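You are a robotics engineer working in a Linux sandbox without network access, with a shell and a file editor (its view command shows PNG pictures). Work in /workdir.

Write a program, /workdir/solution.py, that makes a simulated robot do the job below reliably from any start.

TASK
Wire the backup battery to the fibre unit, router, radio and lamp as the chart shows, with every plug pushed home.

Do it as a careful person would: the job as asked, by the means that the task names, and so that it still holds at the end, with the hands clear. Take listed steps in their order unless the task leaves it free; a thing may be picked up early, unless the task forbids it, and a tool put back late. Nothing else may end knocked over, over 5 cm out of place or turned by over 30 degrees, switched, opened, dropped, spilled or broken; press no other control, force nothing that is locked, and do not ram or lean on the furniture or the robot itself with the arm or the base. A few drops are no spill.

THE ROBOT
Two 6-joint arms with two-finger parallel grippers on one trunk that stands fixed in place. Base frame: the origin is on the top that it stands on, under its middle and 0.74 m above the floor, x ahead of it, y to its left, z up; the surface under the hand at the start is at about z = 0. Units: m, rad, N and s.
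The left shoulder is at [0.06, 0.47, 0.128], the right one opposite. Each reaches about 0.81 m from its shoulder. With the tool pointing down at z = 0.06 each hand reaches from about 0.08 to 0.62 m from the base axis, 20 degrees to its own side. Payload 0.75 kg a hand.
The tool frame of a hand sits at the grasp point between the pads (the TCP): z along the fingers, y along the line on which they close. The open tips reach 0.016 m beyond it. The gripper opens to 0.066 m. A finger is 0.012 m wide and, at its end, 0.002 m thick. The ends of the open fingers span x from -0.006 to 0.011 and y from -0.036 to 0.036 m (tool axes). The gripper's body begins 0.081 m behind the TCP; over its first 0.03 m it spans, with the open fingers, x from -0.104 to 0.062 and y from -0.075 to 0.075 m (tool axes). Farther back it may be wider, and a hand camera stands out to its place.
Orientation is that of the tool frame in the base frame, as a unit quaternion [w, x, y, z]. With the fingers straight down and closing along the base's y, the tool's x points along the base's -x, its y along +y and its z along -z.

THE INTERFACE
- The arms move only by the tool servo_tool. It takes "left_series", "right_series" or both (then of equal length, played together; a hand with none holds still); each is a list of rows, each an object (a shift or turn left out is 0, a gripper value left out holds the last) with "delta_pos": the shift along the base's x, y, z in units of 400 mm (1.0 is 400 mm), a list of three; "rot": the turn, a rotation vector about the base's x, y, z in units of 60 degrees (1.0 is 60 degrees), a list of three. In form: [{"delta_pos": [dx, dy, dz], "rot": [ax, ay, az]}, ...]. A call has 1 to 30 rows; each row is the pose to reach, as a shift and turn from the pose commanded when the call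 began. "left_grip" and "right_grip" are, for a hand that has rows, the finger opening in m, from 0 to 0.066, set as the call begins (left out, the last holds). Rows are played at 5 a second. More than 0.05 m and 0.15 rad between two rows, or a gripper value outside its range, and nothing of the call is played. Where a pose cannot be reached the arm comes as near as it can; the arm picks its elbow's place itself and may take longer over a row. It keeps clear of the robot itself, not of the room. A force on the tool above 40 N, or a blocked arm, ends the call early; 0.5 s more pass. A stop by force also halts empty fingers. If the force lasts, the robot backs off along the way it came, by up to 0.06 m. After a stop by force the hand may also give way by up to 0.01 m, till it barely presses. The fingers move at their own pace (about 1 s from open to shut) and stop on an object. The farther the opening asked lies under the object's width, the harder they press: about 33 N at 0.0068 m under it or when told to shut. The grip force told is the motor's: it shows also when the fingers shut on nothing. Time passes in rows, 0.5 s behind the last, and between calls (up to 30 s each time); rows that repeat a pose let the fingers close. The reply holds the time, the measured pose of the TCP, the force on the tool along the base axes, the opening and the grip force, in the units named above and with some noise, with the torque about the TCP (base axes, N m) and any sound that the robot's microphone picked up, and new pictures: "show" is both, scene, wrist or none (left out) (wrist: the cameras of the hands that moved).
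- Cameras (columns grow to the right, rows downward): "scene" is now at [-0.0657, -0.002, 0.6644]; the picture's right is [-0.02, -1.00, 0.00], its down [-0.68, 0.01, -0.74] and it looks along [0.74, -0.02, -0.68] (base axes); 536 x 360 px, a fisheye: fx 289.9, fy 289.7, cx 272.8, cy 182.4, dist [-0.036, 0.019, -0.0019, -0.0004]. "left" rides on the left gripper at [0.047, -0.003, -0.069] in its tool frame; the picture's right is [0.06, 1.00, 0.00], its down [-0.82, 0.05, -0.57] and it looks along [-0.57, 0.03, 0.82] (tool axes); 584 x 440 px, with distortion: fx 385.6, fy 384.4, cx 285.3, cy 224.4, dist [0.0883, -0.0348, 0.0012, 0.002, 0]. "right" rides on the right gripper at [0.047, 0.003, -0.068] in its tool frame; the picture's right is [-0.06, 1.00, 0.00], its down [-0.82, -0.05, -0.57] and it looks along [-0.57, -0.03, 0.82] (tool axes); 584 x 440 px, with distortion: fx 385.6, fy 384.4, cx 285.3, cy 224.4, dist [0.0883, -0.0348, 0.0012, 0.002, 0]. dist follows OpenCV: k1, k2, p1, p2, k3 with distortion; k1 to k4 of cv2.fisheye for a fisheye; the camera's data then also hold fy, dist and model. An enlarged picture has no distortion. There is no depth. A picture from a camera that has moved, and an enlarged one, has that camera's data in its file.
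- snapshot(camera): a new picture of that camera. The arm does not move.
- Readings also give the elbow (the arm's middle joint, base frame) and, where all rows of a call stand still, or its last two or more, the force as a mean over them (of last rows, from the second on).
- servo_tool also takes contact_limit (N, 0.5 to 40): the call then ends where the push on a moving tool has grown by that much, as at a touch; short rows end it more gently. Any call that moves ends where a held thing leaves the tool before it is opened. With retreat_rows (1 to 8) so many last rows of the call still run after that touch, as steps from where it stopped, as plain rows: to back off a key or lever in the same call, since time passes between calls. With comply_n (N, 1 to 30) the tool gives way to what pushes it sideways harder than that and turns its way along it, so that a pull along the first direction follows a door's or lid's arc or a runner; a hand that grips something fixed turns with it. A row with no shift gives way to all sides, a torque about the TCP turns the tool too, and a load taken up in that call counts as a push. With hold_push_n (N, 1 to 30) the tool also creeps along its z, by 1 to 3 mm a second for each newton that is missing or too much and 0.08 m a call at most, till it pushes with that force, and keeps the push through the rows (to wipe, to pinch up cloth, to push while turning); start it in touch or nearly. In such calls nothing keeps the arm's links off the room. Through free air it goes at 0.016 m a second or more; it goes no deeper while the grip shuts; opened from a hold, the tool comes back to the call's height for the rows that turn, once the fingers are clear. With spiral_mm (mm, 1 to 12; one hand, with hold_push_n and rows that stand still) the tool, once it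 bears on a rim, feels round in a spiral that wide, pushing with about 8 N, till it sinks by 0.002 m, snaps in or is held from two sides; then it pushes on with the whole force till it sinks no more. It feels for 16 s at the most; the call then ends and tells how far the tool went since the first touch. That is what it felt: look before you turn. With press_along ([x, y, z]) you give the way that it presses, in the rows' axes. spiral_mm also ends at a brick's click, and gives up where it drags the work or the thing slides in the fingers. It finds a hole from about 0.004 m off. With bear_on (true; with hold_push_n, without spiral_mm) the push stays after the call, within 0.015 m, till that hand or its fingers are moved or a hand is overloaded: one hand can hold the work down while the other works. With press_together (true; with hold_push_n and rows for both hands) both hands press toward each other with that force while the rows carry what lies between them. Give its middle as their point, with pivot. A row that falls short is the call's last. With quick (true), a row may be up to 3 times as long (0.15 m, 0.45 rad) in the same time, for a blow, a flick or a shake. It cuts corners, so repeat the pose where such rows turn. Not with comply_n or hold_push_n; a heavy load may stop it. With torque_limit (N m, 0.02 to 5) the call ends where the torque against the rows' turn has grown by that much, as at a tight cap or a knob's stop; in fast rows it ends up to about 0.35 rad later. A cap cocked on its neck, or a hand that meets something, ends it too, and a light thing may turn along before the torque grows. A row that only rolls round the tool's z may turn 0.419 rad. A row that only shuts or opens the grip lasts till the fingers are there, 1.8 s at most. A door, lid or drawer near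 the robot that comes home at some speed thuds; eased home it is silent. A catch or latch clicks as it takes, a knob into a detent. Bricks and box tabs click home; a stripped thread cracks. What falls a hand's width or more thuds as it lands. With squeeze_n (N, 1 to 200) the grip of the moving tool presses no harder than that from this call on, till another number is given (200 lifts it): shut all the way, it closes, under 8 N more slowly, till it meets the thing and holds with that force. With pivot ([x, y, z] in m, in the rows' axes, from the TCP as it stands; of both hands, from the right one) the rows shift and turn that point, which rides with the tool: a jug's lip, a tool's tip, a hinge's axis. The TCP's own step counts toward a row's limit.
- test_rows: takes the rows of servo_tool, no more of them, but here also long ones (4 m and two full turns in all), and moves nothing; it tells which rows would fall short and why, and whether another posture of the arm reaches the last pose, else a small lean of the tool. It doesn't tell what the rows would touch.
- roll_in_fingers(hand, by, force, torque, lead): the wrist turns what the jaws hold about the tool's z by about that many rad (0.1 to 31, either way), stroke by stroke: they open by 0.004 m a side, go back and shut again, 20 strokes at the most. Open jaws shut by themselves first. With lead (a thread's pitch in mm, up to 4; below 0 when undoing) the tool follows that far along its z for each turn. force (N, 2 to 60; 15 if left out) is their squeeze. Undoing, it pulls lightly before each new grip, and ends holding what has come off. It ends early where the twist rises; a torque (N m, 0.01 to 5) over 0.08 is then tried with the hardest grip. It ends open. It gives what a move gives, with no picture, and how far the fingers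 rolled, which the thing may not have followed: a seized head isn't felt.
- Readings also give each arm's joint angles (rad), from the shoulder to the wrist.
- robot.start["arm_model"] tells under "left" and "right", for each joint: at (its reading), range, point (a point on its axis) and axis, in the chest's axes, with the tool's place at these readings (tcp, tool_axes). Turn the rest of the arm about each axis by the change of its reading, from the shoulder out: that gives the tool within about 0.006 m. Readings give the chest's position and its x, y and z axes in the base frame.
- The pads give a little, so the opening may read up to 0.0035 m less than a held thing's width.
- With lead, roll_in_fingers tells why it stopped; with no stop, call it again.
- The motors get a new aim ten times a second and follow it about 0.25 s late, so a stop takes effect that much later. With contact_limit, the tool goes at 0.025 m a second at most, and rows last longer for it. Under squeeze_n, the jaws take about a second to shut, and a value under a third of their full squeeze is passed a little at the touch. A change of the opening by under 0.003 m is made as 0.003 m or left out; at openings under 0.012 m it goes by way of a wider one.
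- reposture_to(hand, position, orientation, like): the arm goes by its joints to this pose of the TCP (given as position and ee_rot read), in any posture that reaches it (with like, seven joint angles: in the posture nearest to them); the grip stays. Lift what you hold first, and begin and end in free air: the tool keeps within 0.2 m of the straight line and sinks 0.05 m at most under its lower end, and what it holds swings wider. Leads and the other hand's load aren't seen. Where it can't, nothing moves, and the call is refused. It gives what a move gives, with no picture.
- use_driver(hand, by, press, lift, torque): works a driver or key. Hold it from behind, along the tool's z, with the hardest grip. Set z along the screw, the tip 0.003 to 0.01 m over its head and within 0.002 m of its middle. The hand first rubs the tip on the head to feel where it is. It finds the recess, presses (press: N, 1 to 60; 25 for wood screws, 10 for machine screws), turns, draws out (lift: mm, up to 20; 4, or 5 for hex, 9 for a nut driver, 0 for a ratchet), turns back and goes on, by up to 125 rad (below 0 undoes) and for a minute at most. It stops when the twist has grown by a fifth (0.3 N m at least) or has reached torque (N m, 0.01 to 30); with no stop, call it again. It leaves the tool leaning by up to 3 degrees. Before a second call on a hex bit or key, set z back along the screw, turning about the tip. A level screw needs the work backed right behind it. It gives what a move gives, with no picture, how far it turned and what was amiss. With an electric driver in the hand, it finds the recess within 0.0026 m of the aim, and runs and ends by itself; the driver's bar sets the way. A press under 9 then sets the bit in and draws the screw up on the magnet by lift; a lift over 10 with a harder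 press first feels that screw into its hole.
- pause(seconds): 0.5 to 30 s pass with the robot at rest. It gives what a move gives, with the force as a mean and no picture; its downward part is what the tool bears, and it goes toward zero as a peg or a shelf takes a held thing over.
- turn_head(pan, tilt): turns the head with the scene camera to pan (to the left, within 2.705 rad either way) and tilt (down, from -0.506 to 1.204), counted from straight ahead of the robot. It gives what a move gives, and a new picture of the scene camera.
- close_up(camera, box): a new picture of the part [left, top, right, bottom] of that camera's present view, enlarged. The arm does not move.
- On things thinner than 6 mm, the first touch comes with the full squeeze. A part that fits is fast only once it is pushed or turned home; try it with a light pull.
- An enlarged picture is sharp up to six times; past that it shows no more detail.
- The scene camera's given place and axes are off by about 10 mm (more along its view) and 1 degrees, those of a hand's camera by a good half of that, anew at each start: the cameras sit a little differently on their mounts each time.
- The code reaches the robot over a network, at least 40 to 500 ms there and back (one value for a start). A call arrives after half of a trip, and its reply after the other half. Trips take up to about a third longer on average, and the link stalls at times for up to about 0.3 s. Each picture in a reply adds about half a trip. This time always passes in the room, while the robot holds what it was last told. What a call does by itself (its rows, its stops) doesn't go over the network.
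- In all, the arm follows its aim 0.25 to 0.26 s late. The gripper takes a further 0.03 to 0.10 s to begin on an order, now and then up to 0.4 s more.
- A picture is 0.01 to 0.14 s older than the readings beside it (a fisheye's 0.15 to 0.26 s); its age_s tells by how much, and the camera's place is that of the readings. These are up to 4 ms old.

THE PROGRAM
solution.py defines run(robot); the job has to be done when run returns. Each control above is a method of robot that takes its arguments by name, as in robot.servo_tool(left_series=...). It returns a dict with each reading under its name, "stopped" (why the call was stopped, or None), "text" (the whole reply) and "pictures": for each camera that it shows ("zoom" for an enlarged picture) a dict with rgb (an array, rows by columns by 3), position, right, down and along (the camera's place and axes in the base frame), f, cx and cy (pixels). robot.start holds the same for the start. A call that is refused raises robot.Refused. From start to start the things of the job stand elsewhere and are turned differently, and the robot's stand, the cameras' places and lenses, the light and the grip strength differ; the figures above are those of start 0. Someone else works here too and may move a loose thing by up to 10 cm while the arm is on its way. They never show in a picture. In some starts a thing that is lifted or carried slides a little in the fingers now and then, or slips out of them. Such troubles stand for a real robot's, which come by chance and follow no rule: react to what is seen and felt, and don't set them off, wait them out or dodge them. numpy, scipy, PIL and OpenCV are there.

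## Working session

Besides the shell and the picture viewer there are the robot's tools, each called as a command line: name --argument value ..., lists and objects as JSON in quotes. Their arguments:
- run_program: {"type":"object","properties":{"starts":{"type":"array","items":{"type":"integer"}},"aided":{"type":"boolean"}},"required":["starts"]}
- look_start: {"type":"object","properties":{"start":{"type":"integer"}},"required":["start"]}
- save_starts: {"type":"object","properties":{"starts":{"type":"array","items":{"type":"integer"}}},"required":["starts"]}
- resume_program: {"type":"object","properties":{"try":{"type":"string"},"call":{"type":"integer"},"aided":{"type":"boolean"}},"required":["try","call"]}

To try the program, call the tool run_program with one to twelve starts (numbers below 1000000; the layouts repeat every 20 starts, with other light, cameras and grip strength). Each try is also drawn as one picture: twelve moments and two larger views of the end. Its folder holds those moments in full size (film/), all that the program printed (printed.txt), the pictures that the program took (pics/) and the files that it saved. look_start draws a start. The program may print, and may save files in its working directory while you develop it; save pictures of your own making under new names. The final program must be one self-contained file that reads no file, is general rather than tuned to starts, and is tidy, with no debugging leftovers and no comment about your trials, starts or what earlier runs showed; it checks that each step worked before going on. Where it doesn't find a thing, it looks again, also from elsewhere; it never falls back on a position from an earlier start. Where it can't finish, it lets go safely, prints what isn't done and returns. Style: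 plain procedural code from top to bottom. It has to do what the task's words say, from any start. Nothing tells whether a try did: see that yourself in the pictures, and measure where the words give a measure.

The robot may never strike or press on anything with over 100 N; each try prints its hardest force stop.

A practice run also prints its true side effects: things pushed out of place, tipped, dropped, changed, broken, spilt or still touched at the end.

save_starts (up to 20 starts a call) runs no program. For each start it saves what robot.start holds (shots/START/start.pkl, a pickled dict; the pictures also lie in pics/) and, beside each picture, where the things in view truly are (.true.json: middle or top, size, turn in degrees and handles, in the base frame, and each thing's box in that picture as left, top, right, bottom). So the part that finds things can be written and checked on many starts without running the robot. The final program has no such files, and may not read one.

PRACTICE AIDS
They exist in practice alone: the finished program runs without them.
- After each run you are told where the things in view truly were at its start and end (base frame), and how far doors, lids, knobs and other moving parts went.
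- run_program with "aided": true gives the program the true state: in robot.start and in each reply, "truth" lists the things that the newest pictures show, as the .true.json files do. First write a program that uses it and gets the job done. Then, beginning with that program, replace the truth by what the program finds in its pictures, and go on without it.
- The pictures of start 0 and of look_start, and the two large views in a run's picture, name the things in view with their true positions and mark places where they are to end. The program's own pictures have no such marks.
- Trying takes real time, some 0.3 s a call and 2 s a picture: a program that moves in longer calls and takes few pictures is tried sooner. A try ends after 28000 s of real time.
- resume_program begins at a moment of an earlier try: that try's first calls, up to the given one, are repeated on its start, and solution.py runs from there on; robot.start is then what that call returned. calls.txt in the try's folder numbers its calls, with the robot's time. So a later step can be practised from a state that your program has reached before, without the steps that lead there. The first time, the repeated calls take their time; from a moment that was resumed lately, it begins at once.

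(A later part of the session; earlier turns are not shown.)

```bash
cd /workdir && cat src/p3_fit.py src/p4_room.py
```

```text
# ---------------------------------------------------------------- fitting shapes to edges
# A shape is a list of convex parts (corners, mix). The mix weighs red, green and blue so that the
# part is brighter than what lies around it; ANY_MIX stands for an edge of any colour.

ANY_MIX = (0.0, 0.0, 0.0)
HOLE_MIX = (-0.33, -0.33, -0.33)


def placed(corners, place, axes):
    return place + np.asarray(corners) @ axes.T


def box(xs, ys, zs):
    return np.array([[x, y, z] for x in xs for y in ys for z in zs], float)


def hull_of(view, corners):
    """The corners on the outline of a convex part, their pixels, and the outward normal of each side."""
    pixels = project(view, corners)
    ring = cv2.convexHull(pixels.astype(np.float32), returnPoints=False)[:, 0]
    sides = np.roll(pixels[ring], -1, axis=0) - pixels[ring]
    lengths = np.maximum(np.linalg.norm(sides, axis=1), 1e-9)
    return corners[ring], pixels[ring], sides[:, ::-1] * [1, -1] / lengths[:, None], lengths


def outline(view, parts, place, axes, spacing, covers):
    """Points on the outlines of the parts that nothing covers, with their outward normals and mixes."""
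    hulls = [hull_of(view, placed(corners, place, axes)) for corners, _ in parts]
    covers, found = [hull_of(view, corners) for corners in covers], []
    for hull, (_, mix) in zip(hulls, parts):
        ring, _, normals, lengths = hull
        marks = np.r_[0, np.cumsum(lengths)]
        along = np.arange(spacing / 2, min(marks[-1], 4000), spacing)
        side = np.searchsorted(marks, along) - 1
        share = ((along - marks[side]) / lengths[side])[:, None]
        points = ring[side] * (1 - share) + np.roll(ring, -1, axis=0)[side] * share
        pixels = project(view, points)
        shown = np.all((pixels > 3) & (pixels < np.array(view.rgb.shape[1::-1]) - 4), axis=1)
        for _, rim, outward, _ in covers + [other for other in hulls if other is not hull and mix is not HOLE_MIX]:
            shown &= ((pixels[:, None] - rim) * outward).sum(2).max(1) > 2.5
        found.append(np.c_[points, normals[side], np.tile(mix, (len(side), 1))][shown])
    return np.split(np.concatenate(found), [3, 5], axis=1)


def edge_strength(drop, mixes):
    return np.where(mixes.any(-1), (drop * mixes).sum(-1), 0.6 * np.linalg.norm(drop, axis=-1))


def slide_shape(view, parts, place, axes, reach, contrast, depths=(0.0,), covers=()):
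    """Try the shape at all shifts across the line of sight; gives the share of edges met at the best, and its place."""
    sight = unit(place - view.place)
    best = (0.0, place)
    for depth in depths:
        moved = place + depth * sight
        scale = view.focal[0] / ((moved - view.place) @ view.axes[:, 2])
        stride = max(1.5, reach * scale / 22)
        points, normals, mixes = outline(view, parts, moved, axes, max(0.0018 * scale, 3.0), covers)
        if len(points) < 8:
            continue
        pixels, normals = project(view, points), normals * (1 + stride)
        steps = np.arange(-reach * scale, reach * scale + stride, stride)
        shifts = np.stack(np.meshgrid(steps, steps), -1).reshape(-1, 1, 2)
        drop = sample(view.smooth, shifts + pixels - normals) - sample(view.smooth, shifts + pixels + normals)
        scores = np.clip(edge_strength(drop, mixes) / contrast, -0.3, 1).mean(1)
        if scores.max() > best[0]:
            best = (scores.max(), moved + view.axes[:, :2] @ shifts[scores.argmax(), 0] / scale)
    return best


def find_edges(view, pixels, normals, mixes, reach):
    """How far along each normal the strongest edge lies, and how strong it is."""
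    steps = np.arange(-reach - 1.5, reach + 1.6, 0.5)
    profile = sample(view.smooth, pixels[:, None] + steps[:, None] * normals[:, None])
    drop = edge_strength(profile[:, :-4] - profile[:, 4:], mixes[:, None])
    peak = (drop * (1 - 0.4 * (steps[2:-2] / reach) ** 2))[:, 1:-1].argmax(1) + 1
    before, at, after = (drop[np.arange(len(drop)), peak + k] for k in (-1, 0, 1))
    fine = np.clip(0.25 * (after - before) / np.maximum(2 * at - before - after, 1e-3), -0.5, 0.5)
    return steps[peak + 2] + fine, at


def fit_shape(view, parts, place, axes, spread, contrast, covers=(), reaches=(10, 7, 4, 3, 2, 2)):
    """Lay the outlines on the picture's edges; spread is how far place and turn may be off, in the shape's axes."""
    change, share = np.zeros(6), 0.0
    spread = np.array(spread, float)
    moved, turned = place, axes
    for reach in reaches:
        points, normals, mixes = outline(view, parts, moved, turned, 3.0, covers)
        if len(points) < 20:
            return SimpleNamespace(place=place, axes=axes, share=0.0)
        pixels = project(view, points)
        gaps, strength = find_edges(view, pixels, normals, mixes, reach)
        motions = list(axes.T) + [np.cross(axis, points - moved) for axis in axes.T]
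        slopes = np.transpose([((project(view, points + 1e-5 * motion) - pixels) * normals).sum(1) / 1e-5
                               for motion in motions])
        trust = np.clip(strength / contrast - 0.3, 0, 1)
        step = np.zeros(6)
        for width in (2.0, 1.0, 0.6, 0.5):
            weights = trust * np.maximum(0, 1 - ((gaps - slopes @ step) / (0.6 + width * reach)) ** 2) ** 2
            step = np.linalg.solve(slopes.T * weights @ slopes + np.diag(spread ** -2),
                                   slopes.T @ (weights * gaps) - change / spread ** 2)
        change += step
        moved, turned = place + axes @ change[:3], axes @ turn(change[3:])
        share = np.mean((trust > 0.1) * np.maximum(0, 1 - ((gaps - slopes @ step) / 2.5) ** 2))
    return SimpleNamespace(place=moved, axes=turned, share=share)


# ---------------------------------------------------------------- the shapes of fingers, plugs and sockets

FINGER = np.r_[box((-0.001, 0.009), (0.0, 0.0013), [0.016]), box((-0.0147, 0.0167), (0.0036, 0.0193), [-0.024])]
FINGER_MIX = (-1.0, 0.0, 1.0)
METAL_MIX = (-0.6, 0.0, 1.0)
MIX = {'blue': (-0.5, 0.0, 1.0), 'yellow': (0.5, 0.5, -0.6), 'orange': (1.0, 0.0, -0.6), 'white': (0.0, 0.0, 1.0)}
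BODY = 0.028
# Widths and heights of the body, the metal tip, the socket's plate and its hole; then the tip's length.
KINDS = {'round': SimpleNamespace(body=(0.01244, 0.01244), tip=(0.0055, 0.0055), plate=(0.014, 0.014),
                                  hole=(0.00625, 0.0061), length=0.0093),
         'flat': SimpleNamespace(body=(0.017, 0.010), tip=(0.012, 0.0045), plate=(0.022, 0.014),
                                 hole=(0.01305, 0.0054), length=0.009),
         'small': SimpleNamespace(body=(0.017, 0.010), tip=(0.0083, 0.0026), plate=(0.022, 0.014),
                                  hole=(0.00945, 0.0034), length=0.0065)}


def fingers(width):
    return [(FINGER + Y * width / 2) * [1, side, 1] for side in (1, -1)]


def section(x, size, radius, steps=4):
    """Points round a cross-section with rounded corners, square to the x axis."""
    angles = np.linspace(0, np.pi / 2, steps + 1)
    corner = np.c_[np.full(steps + 1, x), np.array(size) / 2 - radius + radius * np.c_[np.cos(angles), np.sin(angles)]]
    return np.concatenate([corner * [1, y, z] for y in (1, -1) for z in (1, -1)])


def plug_body(kind):
    """The body's corners; the plug's x points out of its tip, from the body's middle."""
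    size, rounding, rings = np.array(KINDS[kind].body), 0.001 if kind == 'round' else 0.0018, []
    for angle in np.linspace(0, np.pi / 2, 4):
        inset = rounding * (1 - np.cos(angle))
        radius = (size[0] / 2 if kind == 'round' else rounding) - inset
        rings.append(section(rounding * (1 - np.sin(angle)) - BODY / 2, size - 2 * inset, radius))
    rear = np.concatenate(rings)
    return np.r_[rear, section(BODY / 2, size, size[0] / 2) if kind == 'round' else rear * [-1, 1, 1]]


def plug_tip(kind):
    size, end = np.array(KINDS[kind].tip), BODY / 2 + KINDS[kind].length
    nose = size / 2 if kind == 'round' else size * [1, 0.5] - [0.0012, 0]
    return np.concatenate([section(x, across, across[0] / 2 if kind == 'round' else 0.0)
                           for x, across in ((BODY / 2, size), (end - 0.002, size), (end, nose))])


def plug_collar(margin=0.0):
    return np.concatenate([section(-BODY / 2 - behind, (2 * radius, 2 * radius), radius)
                           for behind, radius in ((0.0, 0.0036 + margin), (0.011, 0.00275 + 2 * margin))])


def socket_parts(kind):
    """The hole and the plate round it; the socket's x points into it."""
    sizes = KINDS[kind]
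    return [(section(-0.0004, sizes.hole, sizes.hole[1] / 2 if kind == 'round' else 0.0, 8), HOLE_MIX),
            (section(0, sizes.plate, 0.0), ANY_MIX)]


def calibrate_camera(job, hand, view):
    """Find the open fingertips against the table, and from them where the camera sits on the hand."""
    place, axes = view.tool
    parts = [(corners, FINGER_MIX) for corners in fingers(opening(job, hand))]
    _, guess = slide_shape(view, parts, place, axes, 0.016, 30, np.arange(-0.026, 0.027, 0.002))
    fit = fit_shape(view, parts, guess, axes, [0.003] * 3 + [0.004] * 3, 12)
    if fit.share > 0.7:
        job.mount[hand].error = job.mount[hand].error - axes.T @ (fit.place - place)
    return fit.share > 0.7


# ---------------------------------------------------------------- keeping clear of the things on the board

# Boxes in the board's frame (its origin lies under the middle of the battery's face): x from, y from, x to, y to, top.
OBSTACLES = np.array([[-0.13, -0.106, 0.0, 0.106, 0.108],      # battery
                      [-0.074, -0.062, -0.056, 0.062, 0.149],  # its handle
                      [-0.06, 0.13, 0.0, 0.27, 0.106],         # radio
                      [-0.047, 0.236, -0.043, 0.252, 0.15],    # its aerial
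                      [-0.047, 0.229, -0.043, 0.24, 0.19],
                      [-0.046, 0.229, -0.046, 0.229, 0.23],
                      [-0.09, 0.305, -0.005, 0.387, 0.153],    # lamp
                      [-0.09, -0.39, 0.0, 0.39, 0.070],        # router, fibre unit and the lamp's foot
                      [-0.095, -0.275, -0.075, -0.15, 0.162],  # the router's aerials
                      *([-0.3, -0.202, -0.09 - 0.36 * top, 0.21, top]  # the chart, which leans back
                        for top in np.linspace(0.16, 0.41, 14))])
HAND = np.concatenate([box((-0.015, 0.017), (-0.035, 0.035), [-0.025]),
                       box((-0.022, 0.03), (-0.05, 0.0, 0.05), [-0.06]),
                       box((-0.03, 0.005, 0.04), np.linspace(-0.075, 0.075, 9), (-0.081, -0.11)),
                       box((-0.04, -0.055, -0.07, -0.085), (-0.022, 0.0, 0.022), [-0.099]),
                       box([-0.104], (-0.022, 0.0, 0.022), (-0.11, -0.13)),
                       box([0.065], (-0.022, 0.022), (-0.065, -0.1))])


def clearance(job, hand, place, axes):
    """How far hand and arm keep off the table and the things on the board, beyond the room that errors need."""
    arm = arm_points(job, hand, place, axes)
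    points = np.r_[(placed(HAND, place, job.tilt[hand].T @ axes) - job.board.place) @ job.board.axes, arm]
    room = np.r_[0.002 + 0.06 * np.linalg.norm(HAND, axis=1), np.full(len(arm), ARM_RADIUS)]
    beyond = np.maximum(points[:, None] - OBSTACLES[:, 2:], 0)
    beyond[..., :2] = np.maximum(beyond[..., :2], OBSTACLES[:, :2] - points[:, None, :2])
    return np.min(np.minimum(np.linalg.norm(beyond, axis=2).min(1), points[:, 2]) - room)


def feasible(job, hand, place, axes, slack=0.0):
    """Whether the hand can take this pose, with so much reach and half as much room to spare."""
    return reachable(hand, place, axes, slack, 0.06 + 5 * slack) and clearance(job, hand, place, axes) > slack / 2


def travel(job, hand, place, axes, grip=None, heights=(0.10, 0.14, 0.18, 0.22), pace=0.035):
    """Go up, across and down to a pose, no higher than it takes to keep clear; the other arm makes way first."""
    if job.busy not in (None, hand):
        park(job, job.busy)
    job.busy = hand
    start, start_axes = tool_pose(job, hand)
    for height in heights:
        poses = [(np.r_[start[:2], max(start[2], height)], start_axes), (np.r_[place[:2], max(place[2], height)], axes),
                 (place, axes)]
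        path = [forward(hand, joints)[:2] for joints in joint_path(job, hand, poses[:2], 0.02)]
        if all(clearance(job, hand, *pose) > 0 for pose in path if pose[0][2] > height - 0.005):
            break
    move(job, hand, *poses, pace=pace, grip=grip)


def park_pose(hand):
    return np.array([0.42, 0.46 * SIDE[hand], 0.22]), hand_axes(100 * SIDE[hand])


def park(job, hand):
    job.busy = hand
    travel(job, hand, *park_pose(hand), heights=(0.14, 0.18, 0.22))
    take_command(job, hand, *park_pose(hand))
    job.trim[hand], job.busy = np.zeros(6), None
```

```bash
cd /workdir && cat src/p5_table.py src/p6_board.py
```

```text
# ---------------------------------------------------------------- finding the leads on the table

COLOURS = (*MIX, 'glare')
# The free part of the table, in the board's frame.
BOARD_EDGE, TABLE_FRONT, TABLE_SIDE = 0.022, 0.28, 0.58
# The ways a plug may lie: level, on its edge, rolled or pitched.
TILTS = (0 * X, np.pi / 2 * X, 0.52 * X, -0.52 * X, 1.05 * X, -1.05 * X, 0.35 * Y, -0.35 * Y)
# Where to look for a plug, counted from where it should be: outwards in long steps, and later in between.
SEARCH_STEPS = [0.075 * step for step in sorted(range(-14, 15), key=lambda step: abs(step) + 3.5 * (step % 2))]


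def colour_of(rgb):
    """The number of the lead colour that each pixel is nearest to; in glare, orange and yellow both look cream."""
    red, green, blue = np.moveaxis(np.asarray(rgb, float), -1, 0)
    cream = (green > np.maximum(190, 0.87 * red)) & (blue > 0.6 * red) & (blue < 0.83 * green)
    return np.select([blue > 1.35 * red, cream, blue > 0.68 * red, green - blue > 0.7 * (red - blue)],
                     [COLOURS.index(name) for name in ('blue', 'glare', 'white', 'yellow')], COLOURS.index('orange'))


def lead_colours(rgb, wood):
    """The number of the colour in each pixel, or -1 where it does not stand out from the wood."""
    colours, ratio = colour_of(rgb), rgb / (wood + 1.0)
    return np.where(np.where(colours == COLOURS.index('blue'), ratio[..., 2] > 1.3, ratio[..., :2].mean(-1) > 1.27), colours, -1)


def table_map(job, hand, view, middle, half, level=0.0):
    """The table round a point as seen from above, 1 mm a cell: the cells, which are seen, and the lead colour in each."""
    xs, ys = (middle[k] + np.arange(-half[k], half[k], 0.001) for k in (0, 1))
    cells = np.stack(np.meshgrid(xs, ys, [level + 0.005], indexing='ij'), -1)[:, :, 0]
    pixels = project(view, cells)
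    free = np.ones(view.rgb.shape[:2], np.uint8)
    for corners in fingers(opening(job, hand)):
        longer = np.r_[corners, corners[4:] + (corners[4:] - corners[:4]) * 0.3]
        cv2.fillConvexPoly(free, np.clip(hull_of(view, placed(longer, *view.tool))[1], -9000, 9000).astype(np.int32), 0)
    for socket in [socket for socket in job.sockets.values() if socket.filled]:
        corners = placed(box((-0.045, 0.0), *[(-0.013, 0.013)] * 2), socket.place, socket.axes)
        cv2.fillConvexPoly(free, np.clip(hull_of(view, corners)[1], -9000, 9000).astype(np.int32), 0)
    free = cv2.erode(free, np.ones((7, 7)), borderValue=0)
    ahead, across, _ = np.moveaxis((cells - job.board.place) @ job.board.axes, -1, 0)
    seen = (sample(free, pixels) > 0) & (ahead > BOARD_EDGE) & (np.abs(across) < TABLE_SIDE)
    rgb = sample(view.rgb, pixels)
    if seen.any():
        wood = np.median(rgb[seen], axis=0)
        # Near the front edge, the floor begins where all that follows is pale.
        pale = cv2.medianBlur(((rgb[..., 1] > 1.4 * wood[1]) & (ahead > TABLE_FRONT)).astype(np.uint8), 9)
        seen &= cv2.dilate(np.minimum.accumulate(pale[::-1])[::-1], np.ones((7, 7))) == 0
        rgb[~seen] = wood
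    return SimpleNamespace(cells=cells, seen=seen, colours=np.where(seen, lead_colours(rgb, cv2.medianBlur(rgb, 51)), -1))


def plug_guesses(table, colour):
    """Where the map holds something of this colour with the outline of a plug, the likeliest first."""
    own = (table.colours == COLOURS.index(colour)).astype(np.float32)
    own_or_hidden = np.maximum(own, 0.5 * ((table.colours >= 0) | ~table.seen)).astype(np.float32)
    x, y = np.mgrid[-30:31, -30:31]
    scores, angles = [], np.arange(0, 360, 10)
    for angle in angles:
        along, across = x * heading(angle)[0] + y * heading(angle)[1], abs(y * heading(angle)[0] - x * heading(angle)[1])
        body, collar = (abs(along) < 13) & (across < 5.5), (abs(along + 22) < 6) & (across < 2.5)
        flanks, ahead = (abs(along) < 18) & (abs(across - 12.5) < 2), (abs(along - 22) < 5) & (across < 7)
        scores.append(cv2.filter2D(own_or_hidden, -1, body / body.sum(), borderType=cv2.BORDER_CONSTANT)
                      + cv2.filter2D(own, -1, 0.3 * (body / body.sum() + collar / collar.sum() - ahead / ahead.sum())
                                     - flanks / flanks.sum(), borderType=cv2.BORDER_CONSTANT))
    best, guesses = np.max(scores, 0), []
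    while best.max() > 1.1 and len(guesses) < 6:
        row, column = np.unravel_index(best.argmax(), best.shape)
        guesses.append(SimpleNamespace(place=table.cells[row, column], score=best.max(),
                                       axes=turn(Z * np.radians(angles[np.argmax(scores, 0)[row, column]]))))
        cv2.circle(best, (int(column), int(row)), 30, 0, -1)
    return guesses


def fit_plug(view, colour, kind, place, axes, spread, covers, reaches=(12, 8, 5, 3, 2)):
    fit = SimpleNamespace(place=place, axes=axes)
    for mix, contrast, stage in ((MIX[colour], 20, reaches), (ANY_MIX, 12, (3, 2, 2))):
        fit = fit_shape(view, [(plug_body(kind), mix)], fit.place, fit.axes, spread, contrast,
                        [*covers, placed(plug_collar(0.0005), fit.place, fit.axes)], stage)
    return SimpleNamespace(colour=colour, kind=kind, **vars(fit))


def has_colour(view, plug):
    """Whether enough of the body shows the plug's colour; another lead or glare may lie over it."""
    points = placed(box(np.linspace(-0.012, 0.012, 9), np.linspace(-0.005, 0.005, 7), (-0.002, 0.002)), plug.place, plug.axes)
    colours = colour_of(sample(view.smooth, project(view, points)[None]))
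    return np.mean(colours == COLOURS.index(plug.colour)) > 0.25 * max(0.4, np.mean(colours != COLOURS.index('glare')))


def is_backwards(view, plug):
    """Whether the lead runs on from where the metal tip should be, rather than from behind the body."""
    fan = np.array([[(x, y * max(0.002, x / 2 - 0.01), 0.0) for y in np.linspace(-1, 1, 9)] for x in np.linspace(0.02, 0.034, 15)])
    wood, shares = np.median(view.rgb[::8, ::8], axis=(0, 1)), []
    for end in (1, -1):
        pixels = project(view, placed(end * fan, plug.place, plug.axes))
        own = lead_colours(sample(view.smooth, pixels), wood) == COLOURS.index(plug.colour)
        shares.append(np.where(np.all((pixels > 0) & (pixels < view.rgb.shape[1::-1]), -1), own, 0.5).max(1).mean())
    return shares[0] > shares[1] + 0.35


def match_plug(view, colour, kind, place, axes, reach, covers):
    """Fit a whole plug near a pose; its score counts body, collar and tip, and favours one that lies level on the table."""
    parts = [(plug_body(kind), MIX[colour]), (plug_collar(), MIX[colour]), (plug_tip(kind), METAL_MIX)]
    span = np.linalg.norm(place - view.place)
    spread = [0.05 * span] * 3 + [0.03 if kind == 'round' else 0.1, 0.06, 0.1]
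    _, slid = slide_shape(view, parts, place, axes, reach, 40, np.linspace(-1, 1, 9) * (0.01 + 0.07 * span), covers)
    fit = fit_shape(view, parts, slid, axes, spread, 20, covers, (12, 8, 5))
    plug = fit_plug(view, colour, kind, fit.place, fit.axes, spread, covers, (3, 2))
    covers = [*covers, placed(plug_body(kind), plug.place, plug.axes)]
    collar, metal = (slide_shape(view, [part], plug.place, plug.axes, 0.0005, 25, covers=covers)[0] for part in parts[1:])
    off_table = max(0.0, abs(plug.place[2] - place[2] - 0.003) - 0.004 - 0.06 * span)
    plug.score = (plug.share + 0.4 * metal + 0.3 * collar - 15 * off_table
                  - 0.35 * min(abs(plug.axes[2, 1]), 0.4) - 0.2 * abs(plug.axes[2, 0]))
    return plug


def best_match(view, colour, kinds, place, bearing, reach, covers):
    """The kind and tilt of plug that fit best near a pose, with how far that kind leads over the others."""
    fits = []
    for count, vector in enumerate(TILTS):
        fits += [match_plug(view, colour, kind, place, turn(Z * np.radians(bearing)) @ turn(vector), reach, covers)
                 for kind in kinds if kind != 'round' or not vector[0]]
        plug = max(fits, key=lambda fit: fit.score)
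        # A flat plug on its edge looks much like a round one, so that is always tried.
        if plug.score > 1.42 and count:
            break
    plug.lead = plug.score - max([fit.score for fit in fits if fit.kind != plug.kind], default=0.0)
    return plug


def recognise_plug(job, hand, guess, colour, kinds):
    """Enlarge a guess; gives the plug there, or None."""
    view = close_up(job, hand, guess.place + box(*[(-0.033, 0.033)] * 2, [0.0]))
    if view is None:
        return None
    covers = [placed(corners, *view.tool) for corners in fingers(opening(job, hand))]
    plug = SimpleNamespace(score=-np.inf)
    for reach, turned in ((0.006, 0), (0.014, 0), (0.014, 14), (0.014, -14)):
        match = best_match(view, colour, kinds, guess.place, bearing_of(guess.axes) + turned, reach, covers)
        if is_backwards(view, match):
            match = best_match(view, colour, kinds, guess.place, bearing_of(guess.axes) + turned + 180, reach, covers)
        plug = max(plug, match, key=lambda fit: fit.score)
        if plug.score > 1.1:
            break
    trace('recognise', colour, plug.kind, plug.score, plug.share, 'lead', plug.lead, plug.place, 'bearing', bearing_of(plug.axes), 'tilt', np.degrees(np.arcsin(plug.axes[2, :2])), reach, turned)
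    if plug.share < 0.5 or plug.score < 0.83 or not has_colour(view, plug):
        return None
    # Its size tells only roughly how far off it is, but it cannot lie under the table's top.
    ray = plug.place - view.place
    lowest = 0.003 if np.linalg.norm(ray) > 0.2 else job.level[hand]
    plug.place = plug.place + ray * max(0.0, lowest - plug.place[2]) / ray[2]
    return plug


def look_down(job, across):
    """Look at the table from above, at this distance to the left; gives the hand that looks and the table's map."""
    hand = 'left' if across > (-0.03 if job.busy == 'left' else 0.03) else 'right'
    ahead, stand = job.board.place[0] + 0.16, SIDE[hand] * max(0.11, abs(across))
    for height in (0.32, 0.30, 0.28):
        pose = aim_camera(job, hand, np.array([ahead, stand, height]), (ahead - 0.005, across, 0), 50 * stand)
        if reachable(hand, *pose):
            break
    travel(job, hand, *pose, grip=0.066)
    return hand, table_map(job, hand, snapshot(job, hand), (ahead + 0.01, across), (0.165, 0.18))


def find_plug(job, socket):
    """Look over the table for a socket's loose plug, from where it is thought to lie outwards."""
    glimpsed, job.glimpsed = job.glimpsed, None
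    if glimpsed:
        return glimpsed
    mate = job.sockets[socket.mate]
    looks = [socket.lies + step for step in SEARCH_STEPS if abs(socket.lies + step - job.board.place[1]) < TABLE_SIDE]
    for count, across in enumerate(looks):
        hand, table = look_down(job, across)
        guesses = plug_guesses(table, socket.colour)
        trace('look', hand, across, [np.r_[guess.place[:2], guess.score] for guess in guesses])
        for guess in sorted(guesses, key=lambda guess: (guess.score < 1.4, abs(guess.place[1] - socket.lies)))[:3]:
            plug = recognise_plug(job, hand, guess, socket.colour, sorted({socket.kind, mate.kind}))
            if plug and plug.lead > 0.15:
                if plug.kind == socket.kind:
                    return plug
            elif guess.score > 1.3 and np.abs(guess.place[1] - np.array(looks[:count + 1])).min() > 0.05:
                looks.insert(count + 1, guess.place[1])
            elif plug and (mate.filled or abs(plug.place[1] - socket.lies) < abs(plug.place[1] - mate.lies)):
                # Its tip does not tell which end this is, but the other end is elsewhere.
                plug.kind = socket.kind
                return plug
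    raise Lost('no loose %s plug is in sight' % socket.colour)


# ---------------------------------------------------------------- the board and its sockets

# Each socket's kind, its distance to the left of the battery's middle, and how much nearer its plate's glare makes it look.
SOCKETS = {'9 V': ('round', -0.075, 0.0011), '12 V': ('round', -0.025, 0.0011),
           'USB A': ('flat', 0.025, 0.0), 'USB B': ('flat', 0.075, 0.0),
           'router': ('round', -0.202, 0.0009), 'fibre unit': ('round', -0.346, 0.0),
           'radio': ('small', 0.198, 0.0002), 'lamp': ('round', 0.346, 0.0008)}
PORTS = tuple(SOCKETS)[:4]
SOCKET_HEIGHT = 0.042
INWARDS = np.diag([-1.0, -1.0, 1.0])


def match_ports(view, face):
    """How well and where a row of dark holes in light plates lies on the upright plane at this distance."""
    ys, zs = np.arange(-0.30, 0.26, 0.001), np.arange(0.01, 0.075, 0.001)
    cells = np.stack(np.meshgrid([face], ys, zs, indexing='ij'), -1)[0]
    light = sample(view.smooth.min(2), project(view, cells))
    scores = []
    for kind, across, _ in (SOCKETS[port] for port in PORTS):
        wide = round((KINDS[kind].plate[0] + KINDS[kind].hole[0]) * 250)
        rim = np.min([np.roll(light, step, (0, 1)) for step in ((wide, 0), (-wide, 0), (0, 5), (0, -5))], axis=0)
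        spot = cv2.dilate(np.clip((rim - light) / (rim + 20), 0, 1), np.ones((3, 3)))
        scores.append(np.roll(spot, -round(across * 1000), 0))
    total = np.sort(scores, axis=0)[:3].mean(0)
    return total.max(), cells[np.unravel_index(total.argmax(), total.shape)]


def find_board(job):
    """Find the battery's ports; the devices stand in a row with them."""
    for hand, stand, towards in (('left', 0.13, 0.0), ('right', -0.13, -0.03), ('left', 0.17, 0.07), ('right', -0.17, -0.1)):
        travel(job, hand, *aim_camera(job, hand, np.array([0.47, stand, 0.21]), (0.30, towards, 0.04), 15 * SIDE[hand]),
               grip=0.066)
        view = snapshot(job, hand)
        score, place = max((match_ports(view, face) for face in np.arange(0.23, 0.385, 0.005)), key=lambda match: match[0])
        parts = [(corners - Y * SOCKETS[port][1], mix) for port in PORTS for corners, mix in socket_parts(SOCKETS[port][0])]
        covers = [placed(corners, *view.tool) for corners in fingers(opening(job, hand))]
        fit = fit_shape(view, parts, place, INWARDS, [0.01] * 3 + [0.05] * 3, 15, covers, (4, 3, 2, 2))
        trace('board', score, place, fit.share, fit.place)
        if score > 0.2 and fit.share > 0.84:
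            job.board = SimpleNamespace(place=fit.place * [1, 1, 0], axes=np.eye(3))
            return
    raise Setback('the battery is not in sight')


def tool_for(place, axes, held):
    """The tool pose that puts what it holds, given in the tool's frame, at this pose."""
    tool_axes = axes @ held.axes.T
    return place - tool_axes @ held.place, tool_axes


def plug_before(socket, gap):
    """The pose of a plug whose tip is this far in front of the socket."""
    return socket.place - socket.axes[:, 0] * (gap + KINDS[socket.kind].length + BODY / 2), socket.axes


def find_hole(view, socket, reach):
    """How clearly and where, near a socket's place, a dark hole lies in a light plate."""
    size = np.array(KINDS[socket.kind].hole)
    steps = np.arange(-reach, reach, 0.0004)
    shifts = np.stack(np.meshgrid([0.0], steps, steps), -1).reshape(-1, 1, 3)
    hole, plate = (sample(view.smooth.min(2), project(view, placed(shifts + section(0, ring, ring[1] / 2), socket.place, socket.axes)))
                   for ring in (0.55 * size, size + 0.0045))
    light = np.percentile(plate, 20, axis=1)
    scores = (light - hole.max(1)) / (light + 20)
    return scores.max(), placed(shifts[scores > scores.max() - 0.05].mean(0)[0], socket.place, socket.axes)


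def fit_socket(view, socket, reach, covers):
    """Find a socket whose hole is in full view."""
    score, place = find_hole(view, socket, reach)
    parts = socket_parts(socket.kind)
    _, place = slide_shape(view, parts, place, socket.axes, 0.0015, 40, np.linspace(-reach, reach, 13), covers)
    fit = fit_shape(view, parts, place, socket.axes, [reach / 3] * 3 + [0.06] * 3, 10, covers, (6, 4, 3, 2, 2))
    trace(' hole', score)
    fit.share *= score > 0.4
    return fit


def look_at_socket(job, socket, reach):
    """Stand the empty hand in front of a socket, as it will hold the plug; gives the hand and the socket's fit."""
    hand = 'left' if socket.place[1] > 0.03 else 'right'
    axes = hand_axes(10 * SIDE[hand], 12)
    place = socket.place + [0.06, 0, 0.03]
    travel(job, hand, place, axes, grip=0.045, heights=(0.07, 0.1, 0.14, 0.18))
    view = close_up(job, hand, placed(box((-0.03, 0), *[(-0.016 - reach, 0.016 + reach)] * 2), socket.place, socket.axes))
    if view is None:
        raise Setback('the socket of the %s is out of view' % socket.name)
    return hand, fit_socket(view, socket, reach, [placed(corners, *view.tool) for corners in fingers(opening(job, hand))])


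def find_sockets(job):
    """Look at each socket from near by, and lay the board's frame along them."""
    job.sockets, fits = {}, {}
    for name in ('radio', 'lamp', 'USB B', 'USB A', '12 V', '9 V', 'router', 'fibre unit'):
        kind, across, _ = SOCKETS[name]
        socket = SimpleNamespace(name=name, kind=kind, axes=job.board.axes @ INWARDS, across=across, filled=False,
                                 place=placed([0, across, SOCKET_HEIGHT], job.board.place, job.board.axes))
        for reach in (0.016, 0.024):
            hand, fit = look_at_socket(job, socket, reach)
            trace('socket', name, fit.share, fit.place, np.degrees(turn_vector(fit.axes @ INWARDS)))
            if fit.share > 0.6:
                break
        else:
            raise Setback('the socket of the %s is not in sight' % name)
        socket.place = fit.place
        job.sockets[name] = socket
        fits.setdefault(hand, []).append(fit)
        offsets = np.array([known.across for known in job.sockets.values()])
        places = np.array([known.place for known in job.sockets.values()])
        spread = offsets - offsets.mean()
        job.board.axes = turn(-Z * (spread @ places[:, 0]) / (spread @ spread + 0.005))
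        job.board.place = (places.mean(0) - job.board.axes[:, 1] * offsets.mean()) * [1, 1, 0]
        # The sockets are level and of one height, so the slant and height at which a hand sees them tell its errors.
        for hand, seen in fits.items():
            job.tilt[hand] = turn(np.median([turn_vector(fit.axes @ INWARDS @ job.board.axes.T) for fit in seen], axis=0))
            job.level[hand] = np.median([fit.place[2] for fit in seen]) - SOCKET_HEIGHT


def calibrate_cameras(job):
    for hand in HANDS:
        for across in (0.40, 0.30, 0.22, 0.35):
            travel(job, hand, *aim_camera(job, hand, np.array([0.48, across * SIDE[hand], 0.28]),
                                          (0.46, across * SIDE[hand], 0), 20 * SIDE[hand]), grip=0.04, heights=(0.2,))
            set_grip(job, hand, 0.04)
            view = close_up(job, hand, placed(box((-0.015, 0.02), (-0.042, 0.042), [0.016]), *tool_pose(job, hand)))
            if calibrate_camera(job, hand, view):
                break
        else:
            raise Setback('the %s fingertips are not in sight' % hand)
```

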